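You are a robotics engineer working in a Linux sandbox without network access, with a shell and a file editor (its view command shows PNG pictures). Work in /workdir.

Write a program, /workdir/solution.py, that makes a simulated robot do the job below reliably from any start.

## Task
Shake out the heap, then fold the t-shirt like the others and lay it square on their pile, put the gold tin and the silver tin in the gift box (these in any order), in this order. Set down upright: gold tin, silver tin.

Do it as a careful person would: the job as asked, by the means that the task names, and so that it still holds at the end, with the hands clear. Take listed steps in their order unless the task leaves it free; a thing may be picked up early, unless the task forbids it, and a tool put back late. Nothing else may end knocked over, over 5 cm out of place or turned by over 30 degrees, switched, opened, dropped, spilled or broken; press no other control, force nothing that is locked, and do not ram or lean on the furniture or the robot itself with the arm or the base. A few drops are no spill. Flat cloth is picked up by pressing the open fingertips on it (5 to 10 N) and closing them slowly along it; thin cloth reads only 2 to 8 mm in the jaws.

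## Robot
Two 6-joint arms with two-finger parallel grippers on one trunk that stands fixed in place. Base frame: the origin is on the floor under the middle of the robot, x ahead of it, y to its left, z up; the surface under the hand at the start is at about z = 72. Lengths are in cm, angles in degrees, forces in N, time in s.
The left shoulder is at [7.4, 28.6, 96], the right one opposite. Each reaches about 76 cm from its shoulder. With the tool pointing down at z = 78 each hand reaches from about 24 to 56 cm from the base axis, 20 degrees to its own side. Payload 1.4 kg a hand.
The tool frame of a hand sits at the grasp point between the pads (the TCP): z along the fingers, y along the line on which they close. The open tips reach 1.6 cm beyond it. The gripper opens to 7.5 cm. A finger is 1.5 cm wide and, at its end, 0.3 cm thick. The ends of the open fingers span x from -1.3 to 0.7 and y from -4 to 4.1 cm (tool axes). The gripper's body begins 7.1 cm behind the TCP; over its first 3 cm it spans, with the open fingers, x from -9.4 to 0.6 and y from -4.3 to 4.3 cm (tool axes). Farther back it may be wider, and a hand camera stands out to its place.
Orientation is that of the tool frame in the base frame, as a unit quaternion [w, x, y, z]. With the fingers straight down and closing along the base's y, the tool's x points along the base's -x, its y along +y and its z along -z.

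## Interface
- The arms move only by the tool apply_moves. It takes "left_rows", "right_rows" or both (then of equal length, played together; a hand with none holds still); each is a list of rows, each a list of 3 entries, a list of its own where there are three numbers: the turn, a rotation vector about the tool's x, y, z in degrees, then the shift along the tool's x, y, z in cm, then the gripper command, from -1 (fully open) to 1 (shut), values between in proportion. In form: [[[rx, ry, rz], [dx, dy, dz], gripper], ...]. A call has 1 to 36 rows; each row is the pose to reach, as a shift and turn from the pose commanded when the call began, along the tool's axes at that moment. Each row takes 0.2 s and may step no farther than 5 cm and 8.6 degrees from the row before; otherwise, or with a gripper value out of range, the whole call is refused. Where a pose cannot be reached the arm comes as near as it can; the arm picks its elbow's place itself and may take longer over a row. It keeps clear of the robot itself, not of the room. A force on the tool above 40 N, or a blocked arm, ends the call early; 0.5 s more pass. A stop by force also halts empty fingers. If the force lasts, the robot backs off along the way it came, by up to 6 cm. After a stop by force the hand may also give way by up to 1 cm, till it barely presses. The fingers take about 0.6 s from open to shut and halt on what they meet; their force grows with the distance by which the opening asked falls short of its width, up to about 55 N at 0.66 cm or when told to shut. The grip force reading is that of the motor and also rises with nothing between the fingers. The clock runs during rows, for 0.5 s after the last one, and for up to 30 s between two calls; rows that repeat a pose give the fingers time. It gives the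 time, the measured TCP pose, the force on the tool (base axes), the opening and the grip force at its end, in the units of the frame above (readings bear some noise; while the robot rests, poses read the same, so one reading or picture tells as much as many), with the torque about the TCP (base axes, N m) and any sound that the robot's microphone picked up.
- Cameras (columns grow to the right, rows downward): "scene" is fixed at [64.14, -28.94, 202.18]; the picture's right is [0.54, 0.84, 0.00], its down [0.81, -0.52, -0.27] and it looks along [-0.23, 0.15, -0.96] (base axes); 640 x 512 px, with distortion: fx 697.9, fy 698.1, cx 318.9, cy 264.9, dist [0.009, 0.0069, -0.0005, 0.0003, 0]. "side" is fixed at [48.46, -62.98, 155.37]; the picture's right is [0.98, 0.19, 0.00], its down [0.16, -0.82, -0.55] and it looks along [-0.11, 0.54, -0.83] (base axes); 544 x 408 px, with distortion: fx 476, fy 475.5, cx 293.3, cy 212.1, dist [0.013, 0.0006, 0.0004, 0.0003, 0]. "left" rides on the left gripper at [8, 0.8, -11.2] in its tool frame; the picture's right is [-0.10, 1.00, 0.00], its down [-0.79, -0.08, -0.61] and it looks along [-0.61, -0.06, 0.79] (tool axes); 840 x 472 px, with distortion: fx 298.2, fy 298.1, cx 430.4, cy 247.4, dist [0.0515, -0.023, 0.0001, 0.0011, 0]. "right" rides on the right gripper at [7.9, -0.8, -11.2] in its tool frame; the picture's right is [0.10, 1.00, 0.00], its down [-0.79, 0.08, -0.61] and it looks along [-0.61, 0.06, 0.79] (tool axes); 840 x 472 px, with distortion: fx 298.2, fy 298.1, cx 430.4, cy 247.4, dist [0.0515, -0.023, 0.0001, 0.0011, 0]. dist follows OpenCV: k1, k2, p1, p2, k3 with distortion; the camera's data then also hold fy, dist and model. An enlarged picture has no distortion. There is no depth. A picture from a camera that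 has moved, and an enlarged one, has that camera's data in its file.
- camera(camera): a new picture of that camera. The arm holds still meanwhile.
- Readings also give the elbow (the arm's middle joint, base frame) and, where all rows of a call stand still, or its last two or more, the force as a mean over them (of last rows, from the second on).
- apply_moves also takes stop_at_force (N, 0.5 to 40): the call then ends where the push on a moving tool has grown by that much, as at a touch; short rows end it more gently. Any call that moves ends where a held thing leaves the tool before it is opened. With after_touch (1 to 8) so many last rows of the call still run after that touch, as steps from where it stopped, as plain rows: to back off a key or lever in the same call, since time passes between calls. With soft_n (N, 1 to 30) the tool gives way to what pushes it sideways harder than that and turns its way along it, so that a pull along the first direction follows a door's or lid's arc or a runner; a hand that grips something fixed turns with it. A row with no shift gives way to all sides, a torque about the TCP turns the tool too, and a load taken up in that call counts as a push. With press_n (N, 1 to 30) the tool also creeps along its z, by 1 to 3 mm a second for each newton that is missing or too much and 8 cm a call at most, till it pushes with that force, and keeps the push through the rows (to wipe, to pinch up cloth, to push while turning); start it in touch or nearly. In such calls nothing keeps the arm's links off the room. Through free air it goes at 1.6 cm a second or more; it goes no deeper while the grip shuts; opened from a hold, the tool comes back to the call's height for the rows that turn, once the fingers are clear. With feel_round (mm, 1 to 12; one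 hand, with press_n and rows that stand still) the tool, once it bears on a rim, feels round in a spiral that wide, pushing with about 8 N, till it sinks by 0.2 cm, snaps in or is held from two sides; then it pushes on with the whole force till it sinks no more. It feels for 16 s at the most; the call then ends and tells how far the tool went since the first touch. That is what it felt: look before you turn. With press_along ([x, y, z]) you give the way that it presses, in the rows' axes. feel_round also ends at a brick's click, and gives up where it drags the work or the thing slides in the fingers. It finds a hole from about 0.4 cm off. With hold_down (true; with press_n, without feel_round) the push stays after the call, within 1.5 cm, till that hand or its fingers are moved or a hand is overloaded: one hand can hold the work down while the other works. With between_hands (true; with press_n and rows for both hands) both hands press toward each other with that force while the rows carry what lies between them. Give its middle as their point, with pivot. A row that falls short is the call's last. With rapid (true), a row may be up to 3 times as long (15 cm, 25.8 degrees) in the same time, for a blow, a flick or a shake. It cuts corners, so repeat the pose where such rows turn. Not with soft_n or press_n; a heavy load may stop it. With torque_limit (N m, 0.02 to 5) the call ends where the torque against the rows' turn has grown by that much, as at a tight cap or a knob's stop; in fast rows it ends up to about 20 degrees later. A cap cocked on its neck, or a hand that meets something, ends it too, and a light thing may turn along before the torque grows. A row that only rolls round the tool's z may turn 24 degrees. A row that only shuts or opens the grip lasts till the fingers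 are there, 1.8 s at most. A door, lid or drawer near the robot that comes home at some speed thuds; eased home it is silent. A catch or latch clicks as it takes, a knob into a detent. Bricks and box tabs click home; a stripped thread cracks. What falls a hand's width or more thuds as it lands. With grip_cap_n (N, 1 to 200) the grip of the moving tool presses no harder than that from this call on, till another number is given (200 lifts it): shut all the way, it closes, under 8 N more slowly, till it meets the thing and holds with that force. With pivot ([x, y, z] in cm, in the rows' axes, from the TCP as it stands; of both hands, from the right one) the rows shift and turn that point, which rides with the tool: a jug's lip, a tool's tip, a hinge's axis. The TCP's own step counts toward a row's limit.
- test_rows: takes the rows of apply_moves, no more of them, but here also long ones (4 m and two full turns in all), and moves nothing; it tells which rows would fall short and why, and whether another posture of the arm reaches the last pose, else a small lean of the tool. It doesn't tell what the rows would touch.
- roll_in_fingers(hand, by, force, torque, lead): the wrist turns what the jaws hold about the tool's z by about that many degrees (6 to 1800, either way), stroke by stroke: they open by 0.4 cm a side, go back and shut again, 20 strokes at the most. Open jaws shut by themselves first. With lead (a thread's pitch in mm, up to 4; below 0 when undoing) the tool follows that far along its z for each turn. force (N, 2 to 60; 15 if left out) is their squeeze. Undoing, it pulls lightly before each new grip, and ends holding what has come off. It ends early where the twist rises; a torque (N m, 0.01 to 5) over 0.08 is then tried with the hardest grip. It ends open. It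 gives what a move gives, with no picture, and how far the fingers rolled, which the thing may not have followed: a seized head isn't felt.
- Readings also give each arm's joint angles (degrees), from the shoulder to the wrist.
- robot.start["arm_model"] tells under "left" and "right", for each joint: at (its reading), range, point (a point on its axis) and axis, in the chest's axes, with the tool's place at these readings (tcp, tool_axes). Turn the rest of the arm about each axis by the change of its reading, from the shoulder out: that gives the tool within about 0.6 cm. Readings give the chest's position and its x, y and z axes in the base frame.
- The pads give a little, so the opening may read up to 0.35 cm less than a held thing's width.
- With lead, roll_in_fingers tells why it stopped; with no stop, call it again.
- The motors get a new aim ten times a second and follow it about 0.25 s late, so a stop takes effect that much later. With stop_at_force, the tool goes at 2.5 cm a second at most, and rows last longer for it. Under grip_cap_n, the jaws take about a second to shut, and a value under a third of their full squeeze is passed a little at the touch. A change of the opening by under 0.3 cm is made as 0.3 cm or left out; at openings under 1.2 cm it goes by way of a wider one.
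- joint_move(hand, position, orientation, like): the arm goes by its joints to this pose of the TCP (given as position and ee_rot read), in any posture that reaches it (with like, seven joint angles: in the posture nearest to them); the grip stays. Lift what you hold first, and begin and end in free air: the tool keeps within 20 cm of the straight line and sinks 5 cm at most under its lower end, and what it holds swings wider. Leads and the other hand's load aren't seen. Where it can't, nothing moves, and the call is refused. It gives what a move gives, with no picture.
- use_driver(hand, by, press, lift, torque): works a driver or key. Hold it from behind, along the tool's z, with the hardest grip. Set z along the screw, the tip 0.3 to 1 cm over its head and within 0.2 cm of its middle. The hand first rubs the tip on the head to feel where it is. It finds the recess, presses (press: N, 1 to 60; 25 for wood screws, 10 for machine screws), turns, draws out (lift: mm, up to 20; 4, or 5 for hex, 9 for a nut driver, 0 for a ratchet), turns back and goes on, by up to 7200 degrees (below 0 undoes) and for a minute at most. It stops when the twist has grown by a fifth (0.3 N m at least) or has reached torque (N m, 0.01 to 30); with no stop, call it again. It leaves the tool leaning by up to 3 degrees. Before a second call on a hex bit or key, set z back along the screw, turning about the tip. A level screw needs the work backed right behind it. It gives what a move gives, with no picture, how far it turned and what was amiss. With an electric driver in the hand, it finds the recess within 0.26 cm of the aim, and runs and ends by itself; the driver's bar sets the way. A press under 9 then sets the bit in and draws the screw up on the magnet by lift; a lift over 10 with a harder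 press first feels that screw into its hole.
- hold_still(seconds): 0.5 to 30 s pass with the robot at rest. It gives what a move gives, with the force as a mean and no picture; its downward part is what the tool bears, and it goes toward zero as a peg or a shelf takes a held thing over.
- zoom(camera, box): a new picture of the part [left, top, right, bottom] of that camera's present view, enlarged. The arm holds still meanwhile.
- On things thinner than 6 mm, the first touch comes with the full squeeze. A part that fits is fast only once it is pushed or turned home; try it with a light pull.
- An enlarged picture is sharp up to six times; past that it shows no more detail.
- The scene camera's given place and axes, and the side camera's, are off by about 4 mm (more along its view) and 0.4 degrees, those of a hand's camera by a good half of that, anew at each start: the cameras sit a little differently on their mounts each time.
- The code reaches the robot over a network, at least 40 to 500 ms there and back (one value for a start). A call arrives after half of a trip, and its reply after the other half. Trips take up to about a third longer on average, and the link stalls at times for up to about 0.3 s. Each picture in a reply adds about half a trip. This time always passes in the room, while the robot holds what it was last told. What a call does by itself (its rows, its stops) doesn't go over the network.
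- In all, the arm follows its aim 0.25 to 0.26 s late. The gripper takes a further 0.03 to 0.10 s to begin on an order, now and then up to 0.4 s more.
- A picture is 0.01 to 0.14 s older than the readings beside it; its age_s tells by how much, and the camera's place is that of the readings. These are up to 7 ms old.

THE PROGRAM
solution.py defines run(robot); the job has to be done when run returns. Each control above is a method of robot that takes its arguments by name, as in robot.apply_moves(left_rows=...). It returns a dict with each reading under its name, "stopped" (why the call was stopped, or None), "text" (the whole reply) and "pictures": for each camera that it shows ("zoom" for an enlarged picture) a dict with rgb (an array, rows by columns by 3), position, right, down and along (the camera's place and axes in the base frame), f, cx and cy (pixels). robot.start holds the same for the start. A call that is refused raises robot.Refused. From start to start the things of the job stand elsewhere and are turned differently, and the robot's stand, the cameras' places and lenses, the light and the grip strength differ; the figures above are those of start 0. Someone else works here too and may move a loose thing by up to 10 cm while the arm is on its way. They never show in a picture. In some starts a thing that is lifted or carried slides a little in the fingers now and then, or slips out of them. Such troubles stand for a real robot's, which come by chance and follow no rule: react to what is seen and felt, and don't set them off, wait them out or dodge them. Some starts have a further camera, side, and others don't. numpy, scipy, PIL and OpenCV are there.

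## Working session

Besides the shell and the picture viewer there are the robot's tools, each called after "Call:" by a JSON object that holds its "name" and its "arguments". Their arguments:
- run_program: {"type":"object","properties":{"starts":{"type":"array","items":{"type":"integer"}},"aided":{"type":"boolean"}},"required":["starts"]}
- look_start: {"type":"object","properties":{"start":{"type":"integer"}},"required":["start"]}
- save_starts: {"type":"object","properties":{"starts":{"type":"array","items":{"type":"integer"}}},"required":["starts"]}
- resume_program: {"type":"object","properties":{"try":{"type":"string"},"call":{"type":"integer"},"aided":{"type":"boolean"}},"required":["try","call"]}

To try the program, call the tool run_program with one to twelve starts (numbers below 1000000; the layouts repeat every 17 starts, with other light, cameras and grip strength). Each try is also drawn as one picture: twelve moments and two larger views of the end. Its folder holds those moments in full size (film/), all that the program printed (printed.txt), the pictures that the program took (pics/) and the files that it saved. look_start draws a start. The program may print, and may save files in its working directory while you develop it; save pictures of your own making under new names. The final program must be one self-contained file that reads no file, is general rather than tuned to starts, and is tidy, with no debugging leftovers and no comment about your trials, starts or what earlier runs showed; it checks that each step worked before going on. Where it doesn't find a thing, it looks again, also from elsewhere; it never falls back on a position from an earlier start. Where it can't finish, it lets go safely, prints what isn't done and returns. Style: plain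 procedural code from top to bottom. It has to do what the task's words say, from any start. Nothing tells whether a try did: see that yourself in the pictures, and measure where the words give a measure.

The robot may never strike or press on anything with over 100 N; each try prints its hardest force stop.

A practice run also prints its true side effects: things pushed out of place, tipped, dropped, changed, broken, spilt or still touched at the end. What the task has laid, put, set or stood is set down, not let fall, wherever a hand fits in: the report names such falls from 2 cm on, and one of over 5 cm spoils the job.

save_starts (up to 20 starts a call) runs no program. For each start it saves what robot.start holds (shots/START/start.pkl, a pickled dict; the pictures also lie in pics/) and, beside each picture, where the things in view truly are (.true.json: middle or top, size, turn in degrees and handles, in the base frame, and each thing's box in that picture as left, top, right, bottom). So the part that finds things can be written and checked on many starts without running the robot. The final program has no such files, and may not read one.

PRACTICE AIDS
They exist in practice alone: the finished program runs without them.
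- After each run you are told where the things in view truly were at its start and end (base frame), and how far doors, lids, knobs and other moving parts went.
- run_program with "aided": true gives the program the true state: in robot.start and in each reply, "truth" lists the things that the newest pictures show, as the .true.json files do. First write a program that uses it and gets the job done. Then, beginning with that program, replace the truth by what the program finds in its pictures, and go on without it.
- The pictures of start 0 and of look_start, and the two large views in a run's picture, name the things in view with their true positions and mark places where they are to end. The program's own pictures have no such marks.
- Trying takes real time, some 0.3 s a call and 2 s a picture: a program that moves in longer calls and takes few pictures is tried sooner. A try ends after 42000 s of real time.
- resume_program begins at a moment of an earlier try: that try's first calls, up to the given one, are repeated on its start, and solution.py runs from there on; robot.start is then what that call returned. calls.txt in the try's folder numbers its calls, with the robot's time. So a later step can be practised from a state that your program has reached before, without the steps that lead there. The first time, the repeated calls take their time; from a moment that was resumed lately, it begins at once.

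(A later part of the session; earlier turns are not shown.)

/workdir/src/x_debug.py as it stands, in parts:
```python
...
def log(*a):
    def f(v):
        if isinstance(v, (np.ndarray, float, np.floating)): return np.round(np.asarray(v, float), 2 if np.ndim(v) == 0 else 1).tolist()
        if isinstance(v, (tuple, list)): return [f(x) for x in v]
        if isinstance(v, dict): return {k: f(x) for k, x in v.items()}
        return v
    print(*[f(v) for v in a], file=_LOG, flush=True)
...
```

View /workdir/tmp/m.png

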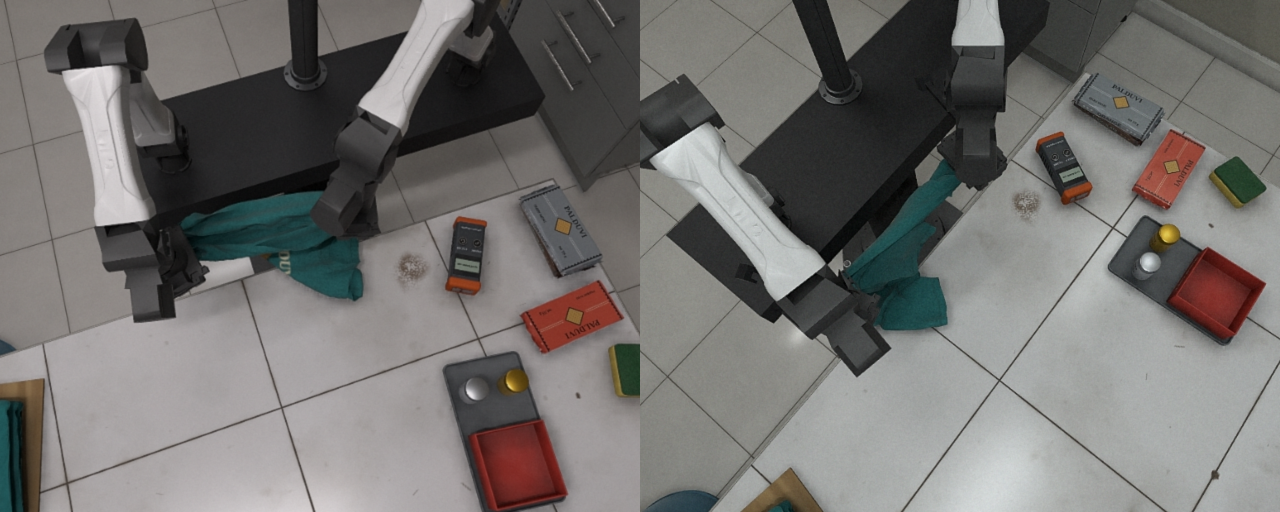

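```bash
cd /workdir && python3 - <<'EOF'
import glob,re,numpy as np
for f in sorted(glob.glob('runs/070_start*/log.txt')):
    t=np.array(re.findall(r't=(\d+)/(\d+)',open(f).read()),int)
    print(f[14:17],[int(np.interp(x,t[:,1],t[:,0])) for x in range(1000,10600,1000) if x<t[-1,1]],t[-1])
EOF
cat src/b_vision.py
```

```text
170 [133, 220, 298, 487] [ 685 4565]
172 [145, 246, 347, 518] [ 688 4353]
177 [145, 247, 349, 486, 701, 879, 1008, 1113, 1221, 1301] [ 1350 10549]
178 [135, 316, 372, 552, 696, 798, 926, 1058, 1218, 1283] [ 1326 10506]
179 [134, 236, 336] [ 603 3824]
180 [133, 313] [ 522 2951]
181 [126, 239, 347, 521] [ 689 4250]
182 [136, 242, 369] [ 535 3330]
183 [132, 226, 334, 571, 757, 843, 981, 1155, 1209, 1351] [ 1398 10511]
185 [129, 242, 392] [ 593 3757]


# ------------------------------------------------------------------ vision
# Pictures are redrawn as maps of a level plane; what a camera doesn't show is NaN.

PIXELS = 4
MAP_X, MAP_Y = np.meshgrid(np.arange(-40, 100, 1 / PIXELS), np.arange(-110, 70, 1 / PIXELS), indexing='ij')
MAP = np.stack([MAP_X, MAP_Y], -1).astype(np.float32)


def turned(points, degrees):
    c, s = unit(degrees)
    return np.asarray(points, float) @ np.array([[c, s], [-s, c]])


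def distance(a, b):
    return np.linalg.norm(np.asarray(a)[..., :2] - np.asarray(b)[..., :2], axis=-1)


def project(picture, points):
    offset = np.asarray(points, np.float32) - np.float32(picture['position'])
    depth = offset @ np.float32(picture['along'])
    depth = np.where(depth < 1, np.nan, depth)
    x, y = offset @ np.float32(picture['right']) / depth, offset @ np.float32(picture['down']) / depth
    k1, k2, p1, p2, k3 = picture.get('dist', (0, 0, 0, 0, 0))
    r2 = x * x + y * y
    scale = np.where(r2 > 3.2, np.nan, 1 + r2 * (k1 + r2 * (k2 + r2 * k3)))
    u = x * scale + 2 * p1 * x * y + p2 * (r2 + 2 * x * x)
    v = y * scale + p1 * (r2 + 2 * y * y) + 2 * p2 * x * y
    return np.stack([picture['cx'] + picture['f'] * u, picture['cy'] + picture.get('fy', picture['f']) * v], -1)


def balanced(rgb):
    """The colours scaled so that the light table is white."""
    rgb = cv2.GaussianBlur(rgb, (0, 0), 0.7).astype(np.float32)
    some = rgb[::4, ::4].reshape(-1, 3)
    some = some[some.min(1) > 0.6 * some.max(1)]
    return rgb / np.median(some[some.sum(1) >= np.percentile(some.sum(1), 60)], 0)


def blank_gripper(picture, hand):
    half = gap(hand) / 2
    finger = [(0.9, -0.2, 1.9), (0.9, 0.5, 1.9), (-1.5, -0.2, 1.9), (1, 3.4, -5), (1, -0.3, -6), (-5, -0.3, -4)]
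    parts = [[(x, side * (half + y), z) for x, y, z in finger] for side in (1, -1)]
    parts.append([(x, side * max(4.6, half + 3.2), z) for side in (1, -1) for x, z in ((1, -5.8), (-1, -9), (-6, -4))])
    for part in parts:
        pixels = project(picture, position(hand) + np.array(part) @ measured_axes(hand).T)
        outline = cv2.convexHull(np.int32(pixels[~np.isnan(pixels).any(1)]))
        cv2.fillConvexPoly(picture['colour'], outline, (np.nan,) * 3)


def snap(robot, camera):
    picture = dict(robot.camera(camera=camera)['pictures'][camera])
    picture['colour'] = balanced(picture['rgb'])
    if camera in HANDS:
        blank_gripper(picture, camera)
    return picture


def top_view(picture, z):
    pixels = project(picture, np.dstack([MAP, np.full_like(MAP[..., 0], z)]))
    return cv2.remap(picture['colour'], np.nan_to_num(pixels, nan=-99).astype(np.float32), None, cv2.INTER_LINEAR,
                     borderValue=(np.nan,) * 3)


def known(view):
    return ~np.isnan(view[..., 0])


def teal(view):
    r, g, b = np.moveaxis(view, -1, 0)
    return (g - r > 0.18 * (g + r)) & (b > 0.8 * g) & (b < 1.2 * g) & (g > 0.05)


def red(view):
    r, g, b = np.moveaxis(view, -1, 0)
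    return (r > 1.7 * g) & (r > 1.7 * b) & (g < 1.45 * b) & (r > 0.12)


def ochre(view):
    """The gold tin, the wooden board and the badge on the shirts."""
    r, g, b = np.moveaxis(view, -1, 0)
    return (r > 1.45 * b) & (g > 1.2 * b) & (r > 1.03 * g) & (r < 1.7 * g) & (r > 0.15)


def pale(view, least=0.6):
    return (view.min(-1) > 0.75 * view.max(-1)) & (view.mean(-1) > least)


def morph(mask, operation, radius):
    size = 2 * int(round(radius * PIXELS)) + 1
    disc = cv2.getStructuringElement(cv2.MORPH_ELLIPSE, (size, size))
    return cv2.morphologyEx(mask.astype(np.uint8), operation, disc) > 0


def patches(mask, least):
    """The connected patches of at least that area, largest first, with their holes filled."""
    outlines = cv2.findContours(mask.astype(np.uint8), cv2.RETR_EXTERNAL, cv2.CHAIN_APPROX_NONE)[0]
    outlines = [o for o in outlines if cv2.contourArea(o) >= least * PIXELS ** 2]
    return [cv2.drawContours(np.zeros(mask.shape, np.uint8), [o], -1, 1, -1) > 0
            for o in sorted(outlines, key=cv2.contourArea, reverse=True)]


def sample(image, points):
    index = np.round((np.asarray(points) - MAP[0, 0]) * PIXELS).astype(int)
    return image[np.clip(index[..., 0], 0, image.shape[0] - 1), np.clip(index[..., 1], 0, image.shape[1] - 1)]


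def grid(reach):
    steps = np.arange(-int(reach * PIXELS), int(reach * PIXELS) + 1) / PIXELS
    return np.stack(np.meshgrid(steps, steps, indexing='ij'), -1)


def depth_in(points, centre, angle, size):
    """How far the points lie inside a rectangle; below zero outside it."""
    return np.min(np.array(size) / 2 - abs(turned(points - np.asarray(centre), -angle)), -1)


def fit_rectangle(score, size, near, reach, angles, band=1.5):
    """The centre, angle and quality of the rectangle with most score inside and least outside its border.

    Only a band along the border counts; with none, the whole inside does.
    """
    offsets = grid(int(math.hypot(*size) / 2 + 2))
    near = np.round(np.asarray(near[:2], float) * PIXELS) / PIXELS
    window = np.nan_to_num(sample(score, near + grid(offsets.max() + reach))).astype(np.float32)

    def best_at(angle):
        depth = depth_in(offsets, (0, 0), angle, size)
        kernel = np.float32(np.clip(3 * depth, -1, 1) * np.clip(band - abs(depth), 0, 1) if band else depth > 0)
        response = cv2.matchTemplate(window, kernel, cv2.TM_CCORR) / abs(kernel).sum()
        return near + grid(reach).reshape(-1, 2)[response.argmax()], float(angle), float(response.max())

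    rough = max(map(best_at, angles), key=lambda fit: fit[2])
    return max(map(best_at, rough[1] + np.arange(-3, 3.1, 0.5)), key=lambda fit: fit[2])


# ------------------------------------------------------ tray, box and tins

TRAY_SIZE, TRAY_FLOOR = (27.0, 15.0), 72.4
BOX_SIZE, BOX_FLOOR, BOX_RIM = (12.5, 12.5), 72.8, 77.4
TIN_RADIUS, TIN_HEIGHT = 2.05, 5.8
LID_EDGE = 1.55  # above the tin's middle


def footprint(picture, colour, low, high):
    """1 under an upright thing of this colour, -1 beside it and 0 where the picture doesn't tell."""
    views = [top_view(picture, z) for z in (low, high)]
    beside = (known(views[0]) & ~colour(views[0])) | (known(views[1]) & ~colour(views[1]))
    return (colour(views[0]) & colour(views[1])).astype(np.float32) - beside


def find_box(picture, near=None):
    score = footprint(picture, red, TRAY_FLOOR + 0.2, BOX_RIM)
    guesses = [MAP[patch].mean(0) for patch in patches(score > 0, 40)[:4]] if near is None else [near]
    fits = [fit_rectangle(score, BOX_SIZE, guess, 11, range(-45, 45, 5)) for guess in guesses]
    best = max(fits, key=lambda fit: fit[2], default=None)
    return best if best and best[2] > (0.62 if near is None else 0.35) else None


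def find_tray(picture, near, reach, angles, least=0.27):
    """The tray is grey and has a dark line along its rim."""
    view = top_view(picture, TRAY_FLOOR + 0.3)
    shade = view.mean(-1)
    light = np.percentile(np.append(shade[(distance(MAP, near) < 24) & pale(view, 0.3)], 1), 70)
    line = 1 - shade / cv2.morphologyEx(np.nan_to_num(shade) + 0.01, cv2.MORPH_CLOSE, np.ones((7, 7)))
    score = (np.clip((0.68 - shade / light) / 0.15, -1, 1) + 5 * line) * (view.min(-1) > 0.6 * view.max(-1))
    fit = fit_rectangle(score, TRAY_SIZE, near, reach, angles)
    return fit if fit[2] > least else None


def on_tin(axis, toward, angle, along):
    """A point on a tin's wall from its middle: so far along its axis, and so far round from the side toward the eye."""
    aside = np.cross(axis, toward) / np.linalg.norm(np.cross(axis, toward))
    return TIN_RADIUS * unit(angle) @ (np.cross(aside, axis), aside) + np.multiply.outer(along, axis)


def fit_tin(picture, kind, near, reach, may_lie=False):
    """How well the gold or the silver tin's outline fits at best, its middle there and, if it lies, its direction."""
    eye, half = np.array(picture['position']), TIN_HEIGHT / 2
    plane = TABLE if may_lie else TRAY_FLOOR + TIN_HEIGHT
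    close, toward = eye[2] < TABLE + 36, eye - (*near[:2], TRAY_FLOOR + 2.5)
    view = top_view(picture, plane)
    slopes = np.nan_to_num(np.stack(np.gradient(cv2.GaussianBlur(np.log(view + 0.1), (0, 0), 0.6), axis=(0, 1)), -1))
    colour = ochre(view) if kind == 'gold' else pale(view, 0.15 if close else 0.42)
    spots = np.round(np.asarray(near[:2]) * PIXELS) / PIXELS + grid(reach).reshape(-1, 2)

    def fit(lying):
        axis = np.array([0, 0, 1] if lying is None else [*unit(lying), 0])
        level = TRAY_FLOOR + half if lying is None else TABLE + TIN_RADIUS

        def shown(middles, angle, along, size=1):
            point = size * on_tin(axis, toward, angle, 0) + along * axis
            return eye[:2] + (middles + point[:2] - eye[:2]) * (eye[2] - plane) / (eye[2] - level - point[2])

        def edge(point, beside, faint=0.05):
            runs = heading(shown(near[:2], *beside) - shown(near[:2], *point))
            slope = sample(slopes, shown(middles, *point))
            across, lengthwise = (np.linalg.norm(slope @ unit(runs + turn), axis=-1) for turn in (90, 0))
            return (across - lengthwise) / (np.hypot(across, lengthwise) + faint)

        def ring(along, spread):
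            return [edge((angle, along), (angle + 1, along)) for angle in range(-spread, spread + 1, 15)]

        def lines(*angles, faint=0.05):
            return [edge((angle, z), (angle, z + 0.1), faint) for angle in angles for z in np.linspace(-2, 2, 7)]

        face = ([(angle, half, 0.7) for angle in range(0, 360, 30)] if lying is None else
                [(angle, along) for angle in (-40, -15, 15, 40) for along in (-1.5, 0, 1.5)])
        share = np.mean([sample(colour, shown(spots, *point)) for point in face], 0)
        middles, share = spots[share >= 0.4 * share.max()], share[share >= 0.4 * share.max()]
        if lying is None:
            score = np.mean(ring(half, 180)[1:] + (lines(-82, 82) + ring(-half, 75) if close else []), 0)
        else:
            parts = [lines(-82), lines(82), lines(-60, -45, -25, 25, 45, 60, faint=0.01),
                     *(ring(along, 60) for along in (-half, LID_EDGE, half))]
            score = np.mean([np.sqrt(np.mean(part, 0).clip(0)) for part in parts], 0) ** 2 + 0.14
        score *= np.clip(share / 0.6, 0, 1)
        best = (score >= score.max() - 0.02) & (distance(middles, middles[score.argmax()]) < 1.5)
        return score.max(), middles[best].mean(0), lying

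    return max(map(fit, [None, *(heading(toward) + np.arange(5, 360, 10) if may_lie else ())]), key=lambda found: found[0])


def find_tin(picture, kind, near, reach, least):
    score, middle, _ = fit_tin(picture, kind, near, reach)
    log('tin', kind, score, middle)
    return middle if score > least else None


def lid_side(picture, middle, direction):
    """1 if the lying tin's lid points this way, else -1, and how far along the tin lies; from the lid's lower edge."""
    axis, along = np.array([*unit(direction), 0]), np.arange(-5.5, 5.5, 0.05)
    wall = [middle + on_tin(axis, picture['position'] - middle, angle, along) for angle in range(-45, 46, 3)]
    wall = np.log(cv2.remap(picture['colour'], np.float32(project(picture, wall)), None, cv2.INTER_LINEAR) + 0.1)
    rings = np.median(np.nan_to_num(abs(wall[:, 6:] - wall[:, :-6]).max(-1)), 0)

    def fit(side, shift, scale):
        places = shift + side * scale * np.array([-TIN_HEIGHT / 2, -LID_EDGE, LID_EDGE, TIN_HEIGHT / 2])
        return np.interp(places, along[3:-3], rings / (rings + 0.1)) @ (1, -1, 1, 1), side, shift

    return max(fit(side, shift, scale) for side in (1, -1) for shift in along[70:-70] for scale in (0.93, 1, 1.07))[1:]


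def find_edge(view, tray):
    """The direction across the table's near edge and the edge's distance from the robot's axis."""
    shade = np.where(pale(view, 0.2), np.log(view.mean(-1) + 0.05), np.nan)
    along = np.arange(-45, 45, 0.5)[:, None]
    steps = []
    for angle in range(round(tray[1]) - 28, round(tray[1]) + 29):
        across = tray[0] @ unit(angle) + np.arange(-32, -10, 0.25)[:, None, None]
        lines = sample(shade, across * unit(angle) + (along + tray[0] @ unit(angle + 90)) * unit(angle + 90))
        rises = np.clip(np.minimum(lines[6:], lines[5:-1]) - np.maximum(lines[:-6], lines[1:-5]), -0.2, 0.2)
        seam = np.clip(lines[5:-1] - np.fmin(lines[2:-4], lines[3:-3]), 0, 0.2)
        score = np.nansum((rises + seam) * (lines[6:] > -0.35), 1)
        steps.append((score.max(), angle, float(across[score.argmax() + 3, 0, 0])))
    return max(steps)[1:]


# ----------------------------------------------------------- pile and table

PILE_SIZE, PILE_TOP = (24.4, 21.5), 78.8
BOARD_SIZE, BOARD_TOP = (30.0, 25.0), 72.6


def cloth_colour(view):
    """The shirts' teal with their print."""
    plain = teal(view)
    return plain | (known(view) & morph(plain, cv2.MORPH_CLOSE, 0.75))


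def badge(view):
    return morph(ochre(view) & morph(teal(view), cv2.MORPH_CLOSE, 5), cv2.MORPH_OPEN, 0.5)


def find_pile(picture):
    """The middle of the shirts that lie on a board and the direction from their badge to their collar, or None."""
    score = footprint(picture, lambda view: cloth_colour(view) | badge(view), BOARD_TOP + 1, PILE_TOP - 1)
    view = top_view(picture, BOARD_TOP)
    board = morph(ochre(view) & ~badge(view), cv2.MORPH_OPEN, 0.25)

    def margin(patch):
        return (morph(patch, cv2.MORPH_DILATE, 5) & ~patch & board).sum() / PIXELS ** 2

    found = [patch for patch in patches(score > 0, 80) if margin(patch) > 40]
    log('margins', [margin(patch) for patch in patches(score > 0, 80)])
    if not found:
        return None
    centre, angle, quality = fit_rectangle(score, (23, 23), MAP[max(found, key=margin)].mean(0), 9, range(-45, 45, 5))
    mark = badge(top_view(picture, PILE_TOP)) & (depth_in(MAP, centre, angle, (23, 23)) > 0)
    if quality < 0.2 or mark.sum() < 4 * PIXELS ** 2:
        return None
    upward = heading(centre - MAP[mark].mean(0))
    return fit_rectangle(score, PILE_SIZE, centre, 3, upward + wrap(angle - upward, 90) + np.arange(-5, 6, 5))


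def arm_shadow(picture, z):
    """The part of the map that the arms hide from a fixed camera."""
    shadow = np.zeros(MAP_X.shape, np.uint8)
    eye = np.array(picture['position'])
    for hand in HANDS:
        axes = measured_axes(hand)
        wrist = position(hand) - 4.4 * axes[:, 0] - 14 * axes[:, 2]
        elbow = np.array(reading[hand + '_elbow'])
        chain = [(6, 30 * SIDE[hand], 96), elbow, wrist - 8 * axes[:, 2], wrist, wrist + axes @ (12, 0, 2)]
        for point in np.vstack([np.linspace(a, b, 10) for a, b in zip(chain, chain[1:])]):
            scale = (eye[2] - z) / max(eye[2] - point[2], 10)
            row, column = (eye[:2] + (point[:2] - eye[:2]) * scale - MAP[0, 0]) * PIXELS
            cv2.circle(shadow, (int(column), int(row)), int(6 * scale * PIXELS), 1, -1)
    return shadow > 0


def overview(robot, z, wanted):
    """The scene camera's map, filled in from the side camera where it lacks something wanted."""
    view = np.full((*MAP_X.shape, 3), np.nan, np.float32)
    for camera in ('scene', 'side'):
        if camera in place['cameras'] and (wanted & ~known(view)).sum() > 8 * PIXELS ** 2:
            picture = snap(robot, camera)
            more = top_view(picture, z)
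            fresh = ~known(view) & (~arm_shadow(picture, z) | cloth_colour(more) | badge(more))
            view[fresh] = more[fresh]
    return view
```

```bash
cd /workdir && cat src/c_things.py
```

```text
# ------------------------------------------------------------------ survey

def look_at(robot, hand, spot, height=29):
    """A picture from a hand that stands back from the spot, so that its fingers don't hide it."""
    bearing = outward(hand, spot)
    out = np.clip(distance(spot, (6, 30 * SIDE[hand])) - 0.6 * height, 26, 50)
    pose = at(hand, (*(np.array([6, 30 * SIDE[hand]]) + out * unit(bearing)), TABLE + height), bearing, 20, 0, 7.5)
    move(robot, {hand: here(hand, (0, 0, max(0, 88 - position(hand)[2])))}, {hand: pose})
    return snap(robot, hand)


def locate_tray(robot, expected=None):
    """The tray's middle and the direction from its tins to its box."""
    spot = expected[0] - 9 * unit(expected[1]) if expected else (45, 0)
    angles = expected[1] + np.arange(-40, 41, 5) if expected else range(-90, 90, 5)
    for camera in ('scene', 'left', 'right'):
        picture = snap(robot, camera) if camera == 'scene' else look_at(robot, camera, spot)
        guess = find_box(picture) or expected
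        tray = guess and find_tray(picture, guess[0], 12, angles, 0.45 if camera == 'scene' else 0.3)
        if camera in HANDS:
            park(robot, camera)
        if tray:
            return tray
    raise Failed('the tray was not found')


def locate_pile(robot):
    for bearing in (-45, -15, -80, -115):
        picture = look_at(robot, 'right', (6, -30) + 52 * unit(bearing))
        rough = find_pile(picture)
        pile = rough and find_pile(look_at(robot, 'right', rough[0]))
        if pile:
            return pile[:2]
    raise Failed('the pile was not found')


def things_in(picture):
    """The dark or coloured things on the table to the left of the tray."""
    view = top_view(picture, TABLE + 1.5)
    striking = ((view.mean(-1) < 0.42) | (view.min(-1) < 0.6 * view.max(-1))) & ~cloth_colour(view)
    table = MAP @ unit(place['slant']) > place['edge'] + 2
    beside = MAP_Y > MAP_Y[depth_in(MAP, *place['tray'][:2], TRAY_SIZE) > 0].max() + 4
    return morph(striking, cv2.MORPH_OPEN, 0.75) & table & beside


def survey(robot):
    """Finds the tray, the table's edge and what else stands in the way."""
    def smeared(mask, along_x, along_y):
        return cv2.dilate(np.uint8(mask), np.ones((2 * along_x * PIXELS + 1, 2 * along_y * PIXELS + 1))) > 0

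    place['cameras'] = list(robot.start['pictures'])
    park(robot, *HANDS)
    tray = place['tray'] = locate_tray(robot)
    picture = snap(robot, 'scene')
    place['slant'], place['edge'] = find_edge(top_view(picture, TABLE), tray)
    things = things_in(picture)
    # A hand's camera adds what glare or the picture's border hides, but it may be some cm off along its view.
    more = things_in(look_at(robot, 'left', (36, 26), 36))
    things |= smeared(morph(more & ~smeared(things, 7, 2), cv2.MORPH_OPEN, 0.75), 5, 0)
    place['things'] = MAP[::3, ::3][things[::3, ::3]]
    dump('survey', top_view(picture, TABLE + 1.5), [things])
    park(robot, 'left')


# -------------------------------------------------------------------- tray

RIM = (0.2 - TRAY_SIZE[0] / 2, 0)
rim_errors = {}  # places of the rim, and how far from them the left hand's own view showed it


def rim_of(tray):
    """The place on the near rim where the tray is held, and the tray's direction."""
    return np.array([*(tray[0] + turned(RIM, tray[1])), tray[1]])


def tray_passes(start, end, room):
    """Whether the tray clears the other things while its rim goes straight from start to end."""
    return not any((depth_in(place['things'], rim[:2] - turned(RIM, rim[2]), rim[2], TRAY_SIZE) > -room).any()
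                   for rim in np.linspace(start, end, 9)[1:])


def tray_route(start, end):
    """The rim's way round the other things: short, with one bend, and not far out from the left arm."""
    def effort(bend):
        return distance(start, bend) + distance(bend, end) + 3 * max(distance(bend, (6, 30)) - 50, 0)

    low, high = np.minimum(start, end), np.maximum(start, end)
    bends = [np.array([x, y, 0]) for x in np.linspace(low[0], high[0], 14) for y in np.linspace(low[1], high[1], 14)]
    for room in (1.5, 0.5):
        for bend in [(start + end) / 2] + sorted(bends, key=effort):
            if tray_passes(start, bend, room) and tray_passes(bend, end, room):
                return [bend, end]
    return None


def tray_parking():
    """A free place for the tray's rim, far out to the left of the place where the shirt is folded."""
    spots = [np.array([x, y, 0]) for x in np.arange(40, 63, 1.5) for y in np.arange(8, 27, 1.5)
             if distance((x, y), (6, 30)) < 56]
    for spot in sorted(spots, key=lambda spot: -spot[1] - 0.25 * spot[0]):
        if tray_passes(spot, spot, 2.5) and tray_route(rim_of(place['tray']), spot):
            return spot
    raise Failed('there is no free place for the tray')


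def on_rim(rim, lift=0, opening=None):
    tilt = np.interp(rim[0], (20, 28), (-16, 0))
    pose = np.array([*rim[:2], TABLE + 3, max(rim[2], -9), tilt, -90, np.nan if opening is None else opening])
    return tips_on(with_reach('left', pose, 9), TRAY_FLOOR + lift)


def as_read(rim):
    """The rim's place in the left hand's own readings, from the errors that were seen near it."""
    weights = 1 / (distance(list(rim_errors), rim) ** 2 + 16)
    return rim + weights @ list(rim_errors.values()) / (weights.sum() + 1 / 900)


def grip_rim(robot, rim):
    """Feels for the rim and holds it so lightly that the tray can't tip up; gives the floor's height as read, or None."""
    for deeper in (0, 1.5, -1.5):
        spot = rim + (*deeper * unit(rim[2]), 0)
        move(robot, {'left': on_rim(spot, 7, 3), 'rows': 3}, {'left': on_rim(spot, 2.5, 3)}, step=2.5)
        level = touch_down(robot, 'left', on_rim(spot, 0, 3))
        play(robot, plan([{'left': on_rim(spot, level - 0.3, 0), 'rows': 7}, {'rows': 3},
                          {'left': on_rim(spot, level + 0.9), 'rows': 2}], 1, 4), grip_cap_n=16)
        if 0.1 < gap('left') < 0.9:
            return level
        move(robot, {'left': here('left', (0, 0, 7))}, grip_cap_n=200)
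    return None


def drag_tray(robot, rim, goal):
    level = grip_rim(robot, rim)
    if level is None:
        return
    route = tray_route(rim_of(place['tray']), goal) or [goal]
    if move(robot, *({'left': on_rim(as_read(bend), level + 0.8)} for bend in route), step=1.1, turn=3):
        move(robot, {'left': on_rim(as_read(goal), level + 0.2), 'rows': 3})
    angle = yaw_of('left') + 90
    place['tray'] = position('left')[:2] - turned(RIM, angle), angle
    move(robot, {'left': here('left', opening=2 * (gap('left') > 0.1)), 'rows': 3}, grip_cap_n=200)
    move(robot, {'left': here('left', (0, 0, 10))}, step=2.5)


def sight_rim(robot, start):
    """Where the left hand sees the rim from close above it, or None."""
    rim, reach = start, 12
    for _ in range(3):
        move(robot, {'left': on_rim(rim, 14, 7.5)}, {'left': on_rim(rim, 7.5, 7.5)})
        seen = find_tray(snap(robot, 'left'), rim[:2] - turned(RIM, rim[2]), reach, rim[2] + reach * np.linspace(-3, 3, 15))
        if not seen:
            rim = rim - (4, 0, 0)
        elif distance(rim_of(seen), rim) < 3:
            return rim_of(seen)
        else:
            rim, reach = rim_of(seen), 3
    return None


def slide_tray(robot, goal, leeway):
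    """A large difference between the cameras means that the tray has just been moved, unless it shows twice."""
    error = np.zeros(3)
    for _ in range(10):
        start = rim_of(place['tray'])
        if distance(place['tray'][0], goal[:2] - turned(RIM, goal[2])) < leeway and abs(start[2] - goal[2]) < 12:
            return
        rim = sight_rim(robot, start)
        if rim is not None:
            error, earlier = (rim - start) * (1, 1, 0), error
            if min(distance(rim, start), distance(error, earlier)) < 3:
                rim_errors[tuple(start)] = np.minimum(error, (0.5, 9, 0))
                drag_tray(robot, rim, goal)
        park(robot, 'left')
        place['tray'] = locate_tray(robot, place['tray'])
        log('tray', place['tray'], goal)
    raise Failed('the tray did not get to its place')


def clear_table(robot):
    """Slides the tray aside, which leaves room for the shirt between the arms."""
    parking = tray_parking()
    place['tray home'] = rim_of((place['tray'][0], max(place['tray'][1], -9)))
    slide_tray(robot, parking, 4.5)
    things = place['things'][place['things'][:, 0] < 68]
    place['limit'] = things[:, 1].min(initial=place['tray'][0][1] - TRAY_SIZE[1] / 2)
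    place['middle'] = np.clip(place['limit'] - 28, -17, -10)
    place['free'] = ((MAP_X > max(place['edge'] + 1, 23)) & (MAP_Y < place['middle'] + 28)
                     & (depth_in(MAP, *place['tray'][:2], TRAY_SIZE) < -1))


# -------------------------------------------------------------------- tins

def locate_tin(robot, kind):
    """The places of the standing tin, the box and the other tin, or None."""
    near = place['tray'][0] - (0, 6)
    for camera in ('scene', 'left', 'right'):
        picture = snap(robot, camera) if camera == 'scene' else look_at(robot, camera, place['tray'][0])
        tin, box = find_tin(picture, kind, near, 22, 0.38), find_box(picture)
        if camera in HANDS:
            park(robot, camera)
        if tin is not None and box:
            return tin, box, find_tin(picture, 'silver' if kind == 'gold' else 'gold', near, 22, 0.38)
    return None


def in_box(tin, box):
    return tin is not None and depth_in(tin, *box[:2], BOX_SIZE) > 1


def grip_bearings(hand, tin, box, other):
    """Bearings, first those at which the open fingers pass farthest from the box's walls and the other tin."""
    def room(bearing):
        fingers = tin + turned([(0, 3.8), (0, -3.8), (1.5, 3.8), (1.5, -3.8)], bearing)
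        from_tin = 9 if other is None else distance(fingers, other).min() - TIN_RADIUS
        return min(2.5, from_tin, *depth_in(fingers, *box[:2], BOX_SIZE) * (1 if in_box(tin, box) else -1))

    straight = outward(hand, tin)
    return sorted(straight + np.arange(-100, 101, 10), key=lambda bearing: abs(bearing - straight) / 80 - room(bearing))


def take_tin(robot, hand, kind, tin, box, other, tilt):
    """Grips the standing tin, the lower the more the fingers lean; False at a miss."""
    grip = (BOX_FLOOR if in_box(tin, box) else TRAY_FLOOR) + TIN_HEIGHT - np.interp(tilt, (0, 20), (1.1, 1.8))

    def pose(spot, up, yaw, opening=np.nan):
        return np.array([*spot, grip + up, yaw, tilt, 0, opening])

    bearings = [b for b in grip_bearings(hand, tin, box, other) if joint_margin(hand, pose(tin, 5, b)) > 6]
    bearing = next((b for b in bearings if reaches(robot, hand, pose(tin - (0.5, 0), -0.5, b))), outward(hand, tin))
    move(robot, {hand: pose(tin, 12, bearing, 7.5)}, {hand: pose(tin, 5.5, bearing)})
    seen = find_tin(snap(robot, hand), kind, tin, 3.5, 0.22)
    if seen is None:
        return False
    move(robot, {hand: pose(seen, 4.5, bearing, 6 if in_box(tin, box) else 6.8)}, {hand: pose(seen, 0, bearing)}, step=2)
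    if np.linalg.norm(position(hand) - (*seen, grip)) < 1.3:
        move(robot, {hand: here(hand, opening=0), 'rows': 5}, grip_cap_n=25)
    return holds_tin(hand)


def holds_tin(hand):
    return abs(gap(hand) - 2 * TIN_RADIUS) < 0.7


def leave_tin(robot, hand):
    move(robot, {hand: here(hand, opening=np.clip(gap(hand) + 1.4, 5.4, 7.5))}, grip_cap_n=200)
    move(robot, {hand: here(hand, (0, 0, 8))}, step=2.5)
    park(robot, hand)


def carry_tin(robot, kind, tin, box, other):
    """Takes the tin and sets it down in the free half of the box; False if it was missed or lost on the way."""
    farthest, hand = min((distance([tin, box[0]], (6, 30 * SIDE[hand])).max(), hand) for hand in HANDS)
    if farthest > 64:
        raise Failed('the tin or the box is out of reach')
    bearing = outward(hand, box[0])
    offset = 7 / (1.6 + abs(unit(bearing - box[1])).max()) * unit(bearing)
    if in_box(other, box):
        offset = max((offset, -offset), key=lambda offset: distance(box[0] + offset, other))
    tilt = max(np.interp(tin[0], (30, 38), (0, 15)), *(at(hand, (*spot, 84))[TILT] for spot in (tin, box[0] + offset)))
    placed = take_tin(robot, hand, kind, tin, box, other, tilt)
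    level = position(hand)[2] + (0 if in_box(tin, box) else BOX_FLOOR - TRAY_FLOOR)

    def over_box(up):
        return {hand: np.array([*(box[0] + offset), level + up, bearing, tilt, 0, np.nan])}

    placed = placed and move(robot, {hand: here(hand, (0, 0, 7))}, over_box(6.6), step=2.5)
    if placed:
        box = find_box(snap(robot, hand), box[0]) or box
        move(robot, over_box(6.1))
        if holds_tin(hand):
            move(robot, over_box(0), {hand: pressing(hand, over_box(0)[hand], 2)}, step=1.5)
        placed = holds_tin(hand) and position(hand)[2] < level + 1.8
    leave_tin(robot, hand)
    return placed


def take_lying_tin(robot, kind, rough, direction, roll):
    """Grips the tin across its middle and lifts it; False if a close look doesn't bear it out, or at a miss."""
    over = at('right', (*rough, TABLE + 10), roll=roll, opening=7.5)
    move(robot, {'right': shifted(over, (0, 0, 8))}, {'right': over})
    _, tin, axis = fit_tin(snap(robot, 'right'), kind, rough, 4, may_lie=True)
    log('lying', kind, _, tin, axis)
    if axis is None or abs(wrap(axis - direction, 180)) > 30:
        return False
    pose = facing('right', (*tin, TRAY_FLOOR + TIN_RADIUS + 0.3), over[BEARING] + wrap(axis - over[BEARING], 180))
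    move(robot, {'right': shifted(pose, (0, 0, 6.5), 6)}, {'right': pose}, step=2)
    if np.linalg.norm(position('right') - pose[:3]) < 1.6:
        move(robot, {'right': here('right', opening=0), 'rows': 5}, grip_cap_n=25)
    return holds_tin('right') and move(robot, lifted(7, 'right'), step=2.5)


def stand_tin_up(robot):
    """Lays the held tin on the free table, takes it again from aslant and swings it up till it settles on its foot."""
    bearing = np.interp(place['tray'][0][1], (-12, 9), (-9, 24))
    spot = (6, -30) + 36 * unit(bearing)
    laid = np.array([*spot, TABLE + TIN_RADIUS + 1, *aimed['right'][BEARING:]])
    laid[BEARING] += wrap(bearing + 90 - heading(measured_axes('right')[:2, 1]))
    if not move(robot, {'right': shifted(laid, (0, 0, 7))}, {'right': shifted(laid, (0, 0, 2))}, step=2.5):
        return
    level = max(laid[Z] + touch_down(robot, 'right', laid), laid[Z] - 0.5)
    side, along = lid_side(snap(robot, 'right'), position('right') - (0, 0, 0.4), bearing)
    log('lid', side, along)

    def swung(up, tilt, opening):
        return {'right': np.array([*(spot + along * unit(bearing)), level + up, bearing, tilt, 0, opening])}

    before, after = (-25, 42)[::side]
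    if holds_tin('right') and move(robot, {'right': here('right', (0, 0, 0.3), 5.6), 'rows': 2}, swung(1, before, 5.6)):
        move(robot, swung(0, before, 5.6), {**swung(0, before, 0), 'rows': 5})
        move(robot, swung(2.5, before, 0), swung(2.5, after, 0), swung(1, after, 0), step=1.5)


def raise_fallen_tin(robot, kind):
    """Stands the tin up if it has fallen over."""
    for roll in (0, 35, -35):
        score, rough, direction = fit_tin(snap(robot, 'scene'), kind, place['tray'][0] - (0, 6), 20, may_lie=True)
        log('fallen?', kind, score, direction, rough)
        if direction is None or score < 0.38 or distance(rough, (6, -30)) > 60:
            return
        if take_lying_tin(robot, kind, rough, direction, roll):
            stand_tin_up(robot)
        leave_tin(robot, 'right')


def put_tin_in_box(robot, kind):
    placed = False
    for _ in range(6):
        found = locate_tin(robot, kind)
        if placed and found and in_box(*found[:2]):
            return
        placed = found and carry_tin(robot, kind, *found)
        raise_fallen_tin(robot, kind)
    raise Failed('the %s tin was not set down in the box' % kind)
```

```bash
cd /workdir && cat src/f_main.py && cat clean.py && cat mk.sh
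```

```text
# ------------------------------------------------------------------- the job

def fold_shirt(robot):
    if abs(place['slant']) > 15:
        raise Failed('the table does not lie in front of both arms')
    place['pile'] = locate_pile(robot)
    park(robot, 'right')
    clear_table(robot)
    take_heap(robot)
    for tries_left in range(7, -1, -1):
        try:
            fold_on_table(robot)
            middle, beyond, skew = measure_packet(robot)
            fetch_board(robot, middle)
            lay_on_pile(robot, beyond, skew)
            return
        except Failed as trouble:
            log('TROUBLE', str(trouble))
            if not tries_left:
                raise
        if distance(place['pile'][0], place.get('pile home', place['pile'])[0]) > 5:
            set_down(robot)
            if place.get('on the pile'):
                take_off_pile(robot)
            put_board_back(robot)


def put_tray_back(robot):
    if 'tray home' in place:
        slide_tray(robot, place['tray home'], 2.5)


def attempt(robot, what, step, *arguments):
    try:
        step(robot, *arguments)
        return True
    except (Failed, robot.Refused) as trouble:
        print('Not done: %s; %s.' % (what, trouble))
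        log('TROUBLE', what, str(trouble))
        set_down(robot)
        return False


def run(robot):
    reading.update(robot.start)
    for hand in HANDS:
        take_measured_pose(hand)
    if not attempt(robot, 'anything of the job', survey):
        return
    attempt(robot, 'folding the shirt onto the pile', fold_shirt)
    attempt(robot, "putting the pile's board back", put_board_back)
    attempt(robot, 'putting the tray back', put_tray_back)
    for kind in ('gold', 'silver'):
        attempt(robot, 'putting the %s tin in the gift box' % kind, put_tin_in_box, kind)
"""writes the solution without any debugging statement"""
import ast,glob,re,sys
src=''.join(open(f).read() for f in sorted(glob.glob('/workdir/src/[a-f]_*.py')))
lines=src.split('\n'); drop=set()
for n in ast.walk(ast.parse(src)):
    if isinstance(n,ast.Expr) and isinstance(n.value,ast.Call) and getattr(n.value.func,'id','') in('log','dump','zoom'):
        drop|=set(range(n.lineno-1,n.end_lineno))
out='\n'.join(l for i,l in enumerate(lines) if i not in drop)
compile(out,'s','exec')
assert not re.search(r'\b(log|dump|zoom|which|TRUTH|START|shirt_truth)\(',out.replace('np.log(',''))
open(sys.argv[1] if len(sys.argv)>1 else '/workdir/solution.py','w').write(out); print(len(out.split('\n')),'lines')
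#!/bin/bash
cat src/[a-f]_*.py src/x_debug.py "$@" > solution.py && python3 -m py_compile solution.py
```

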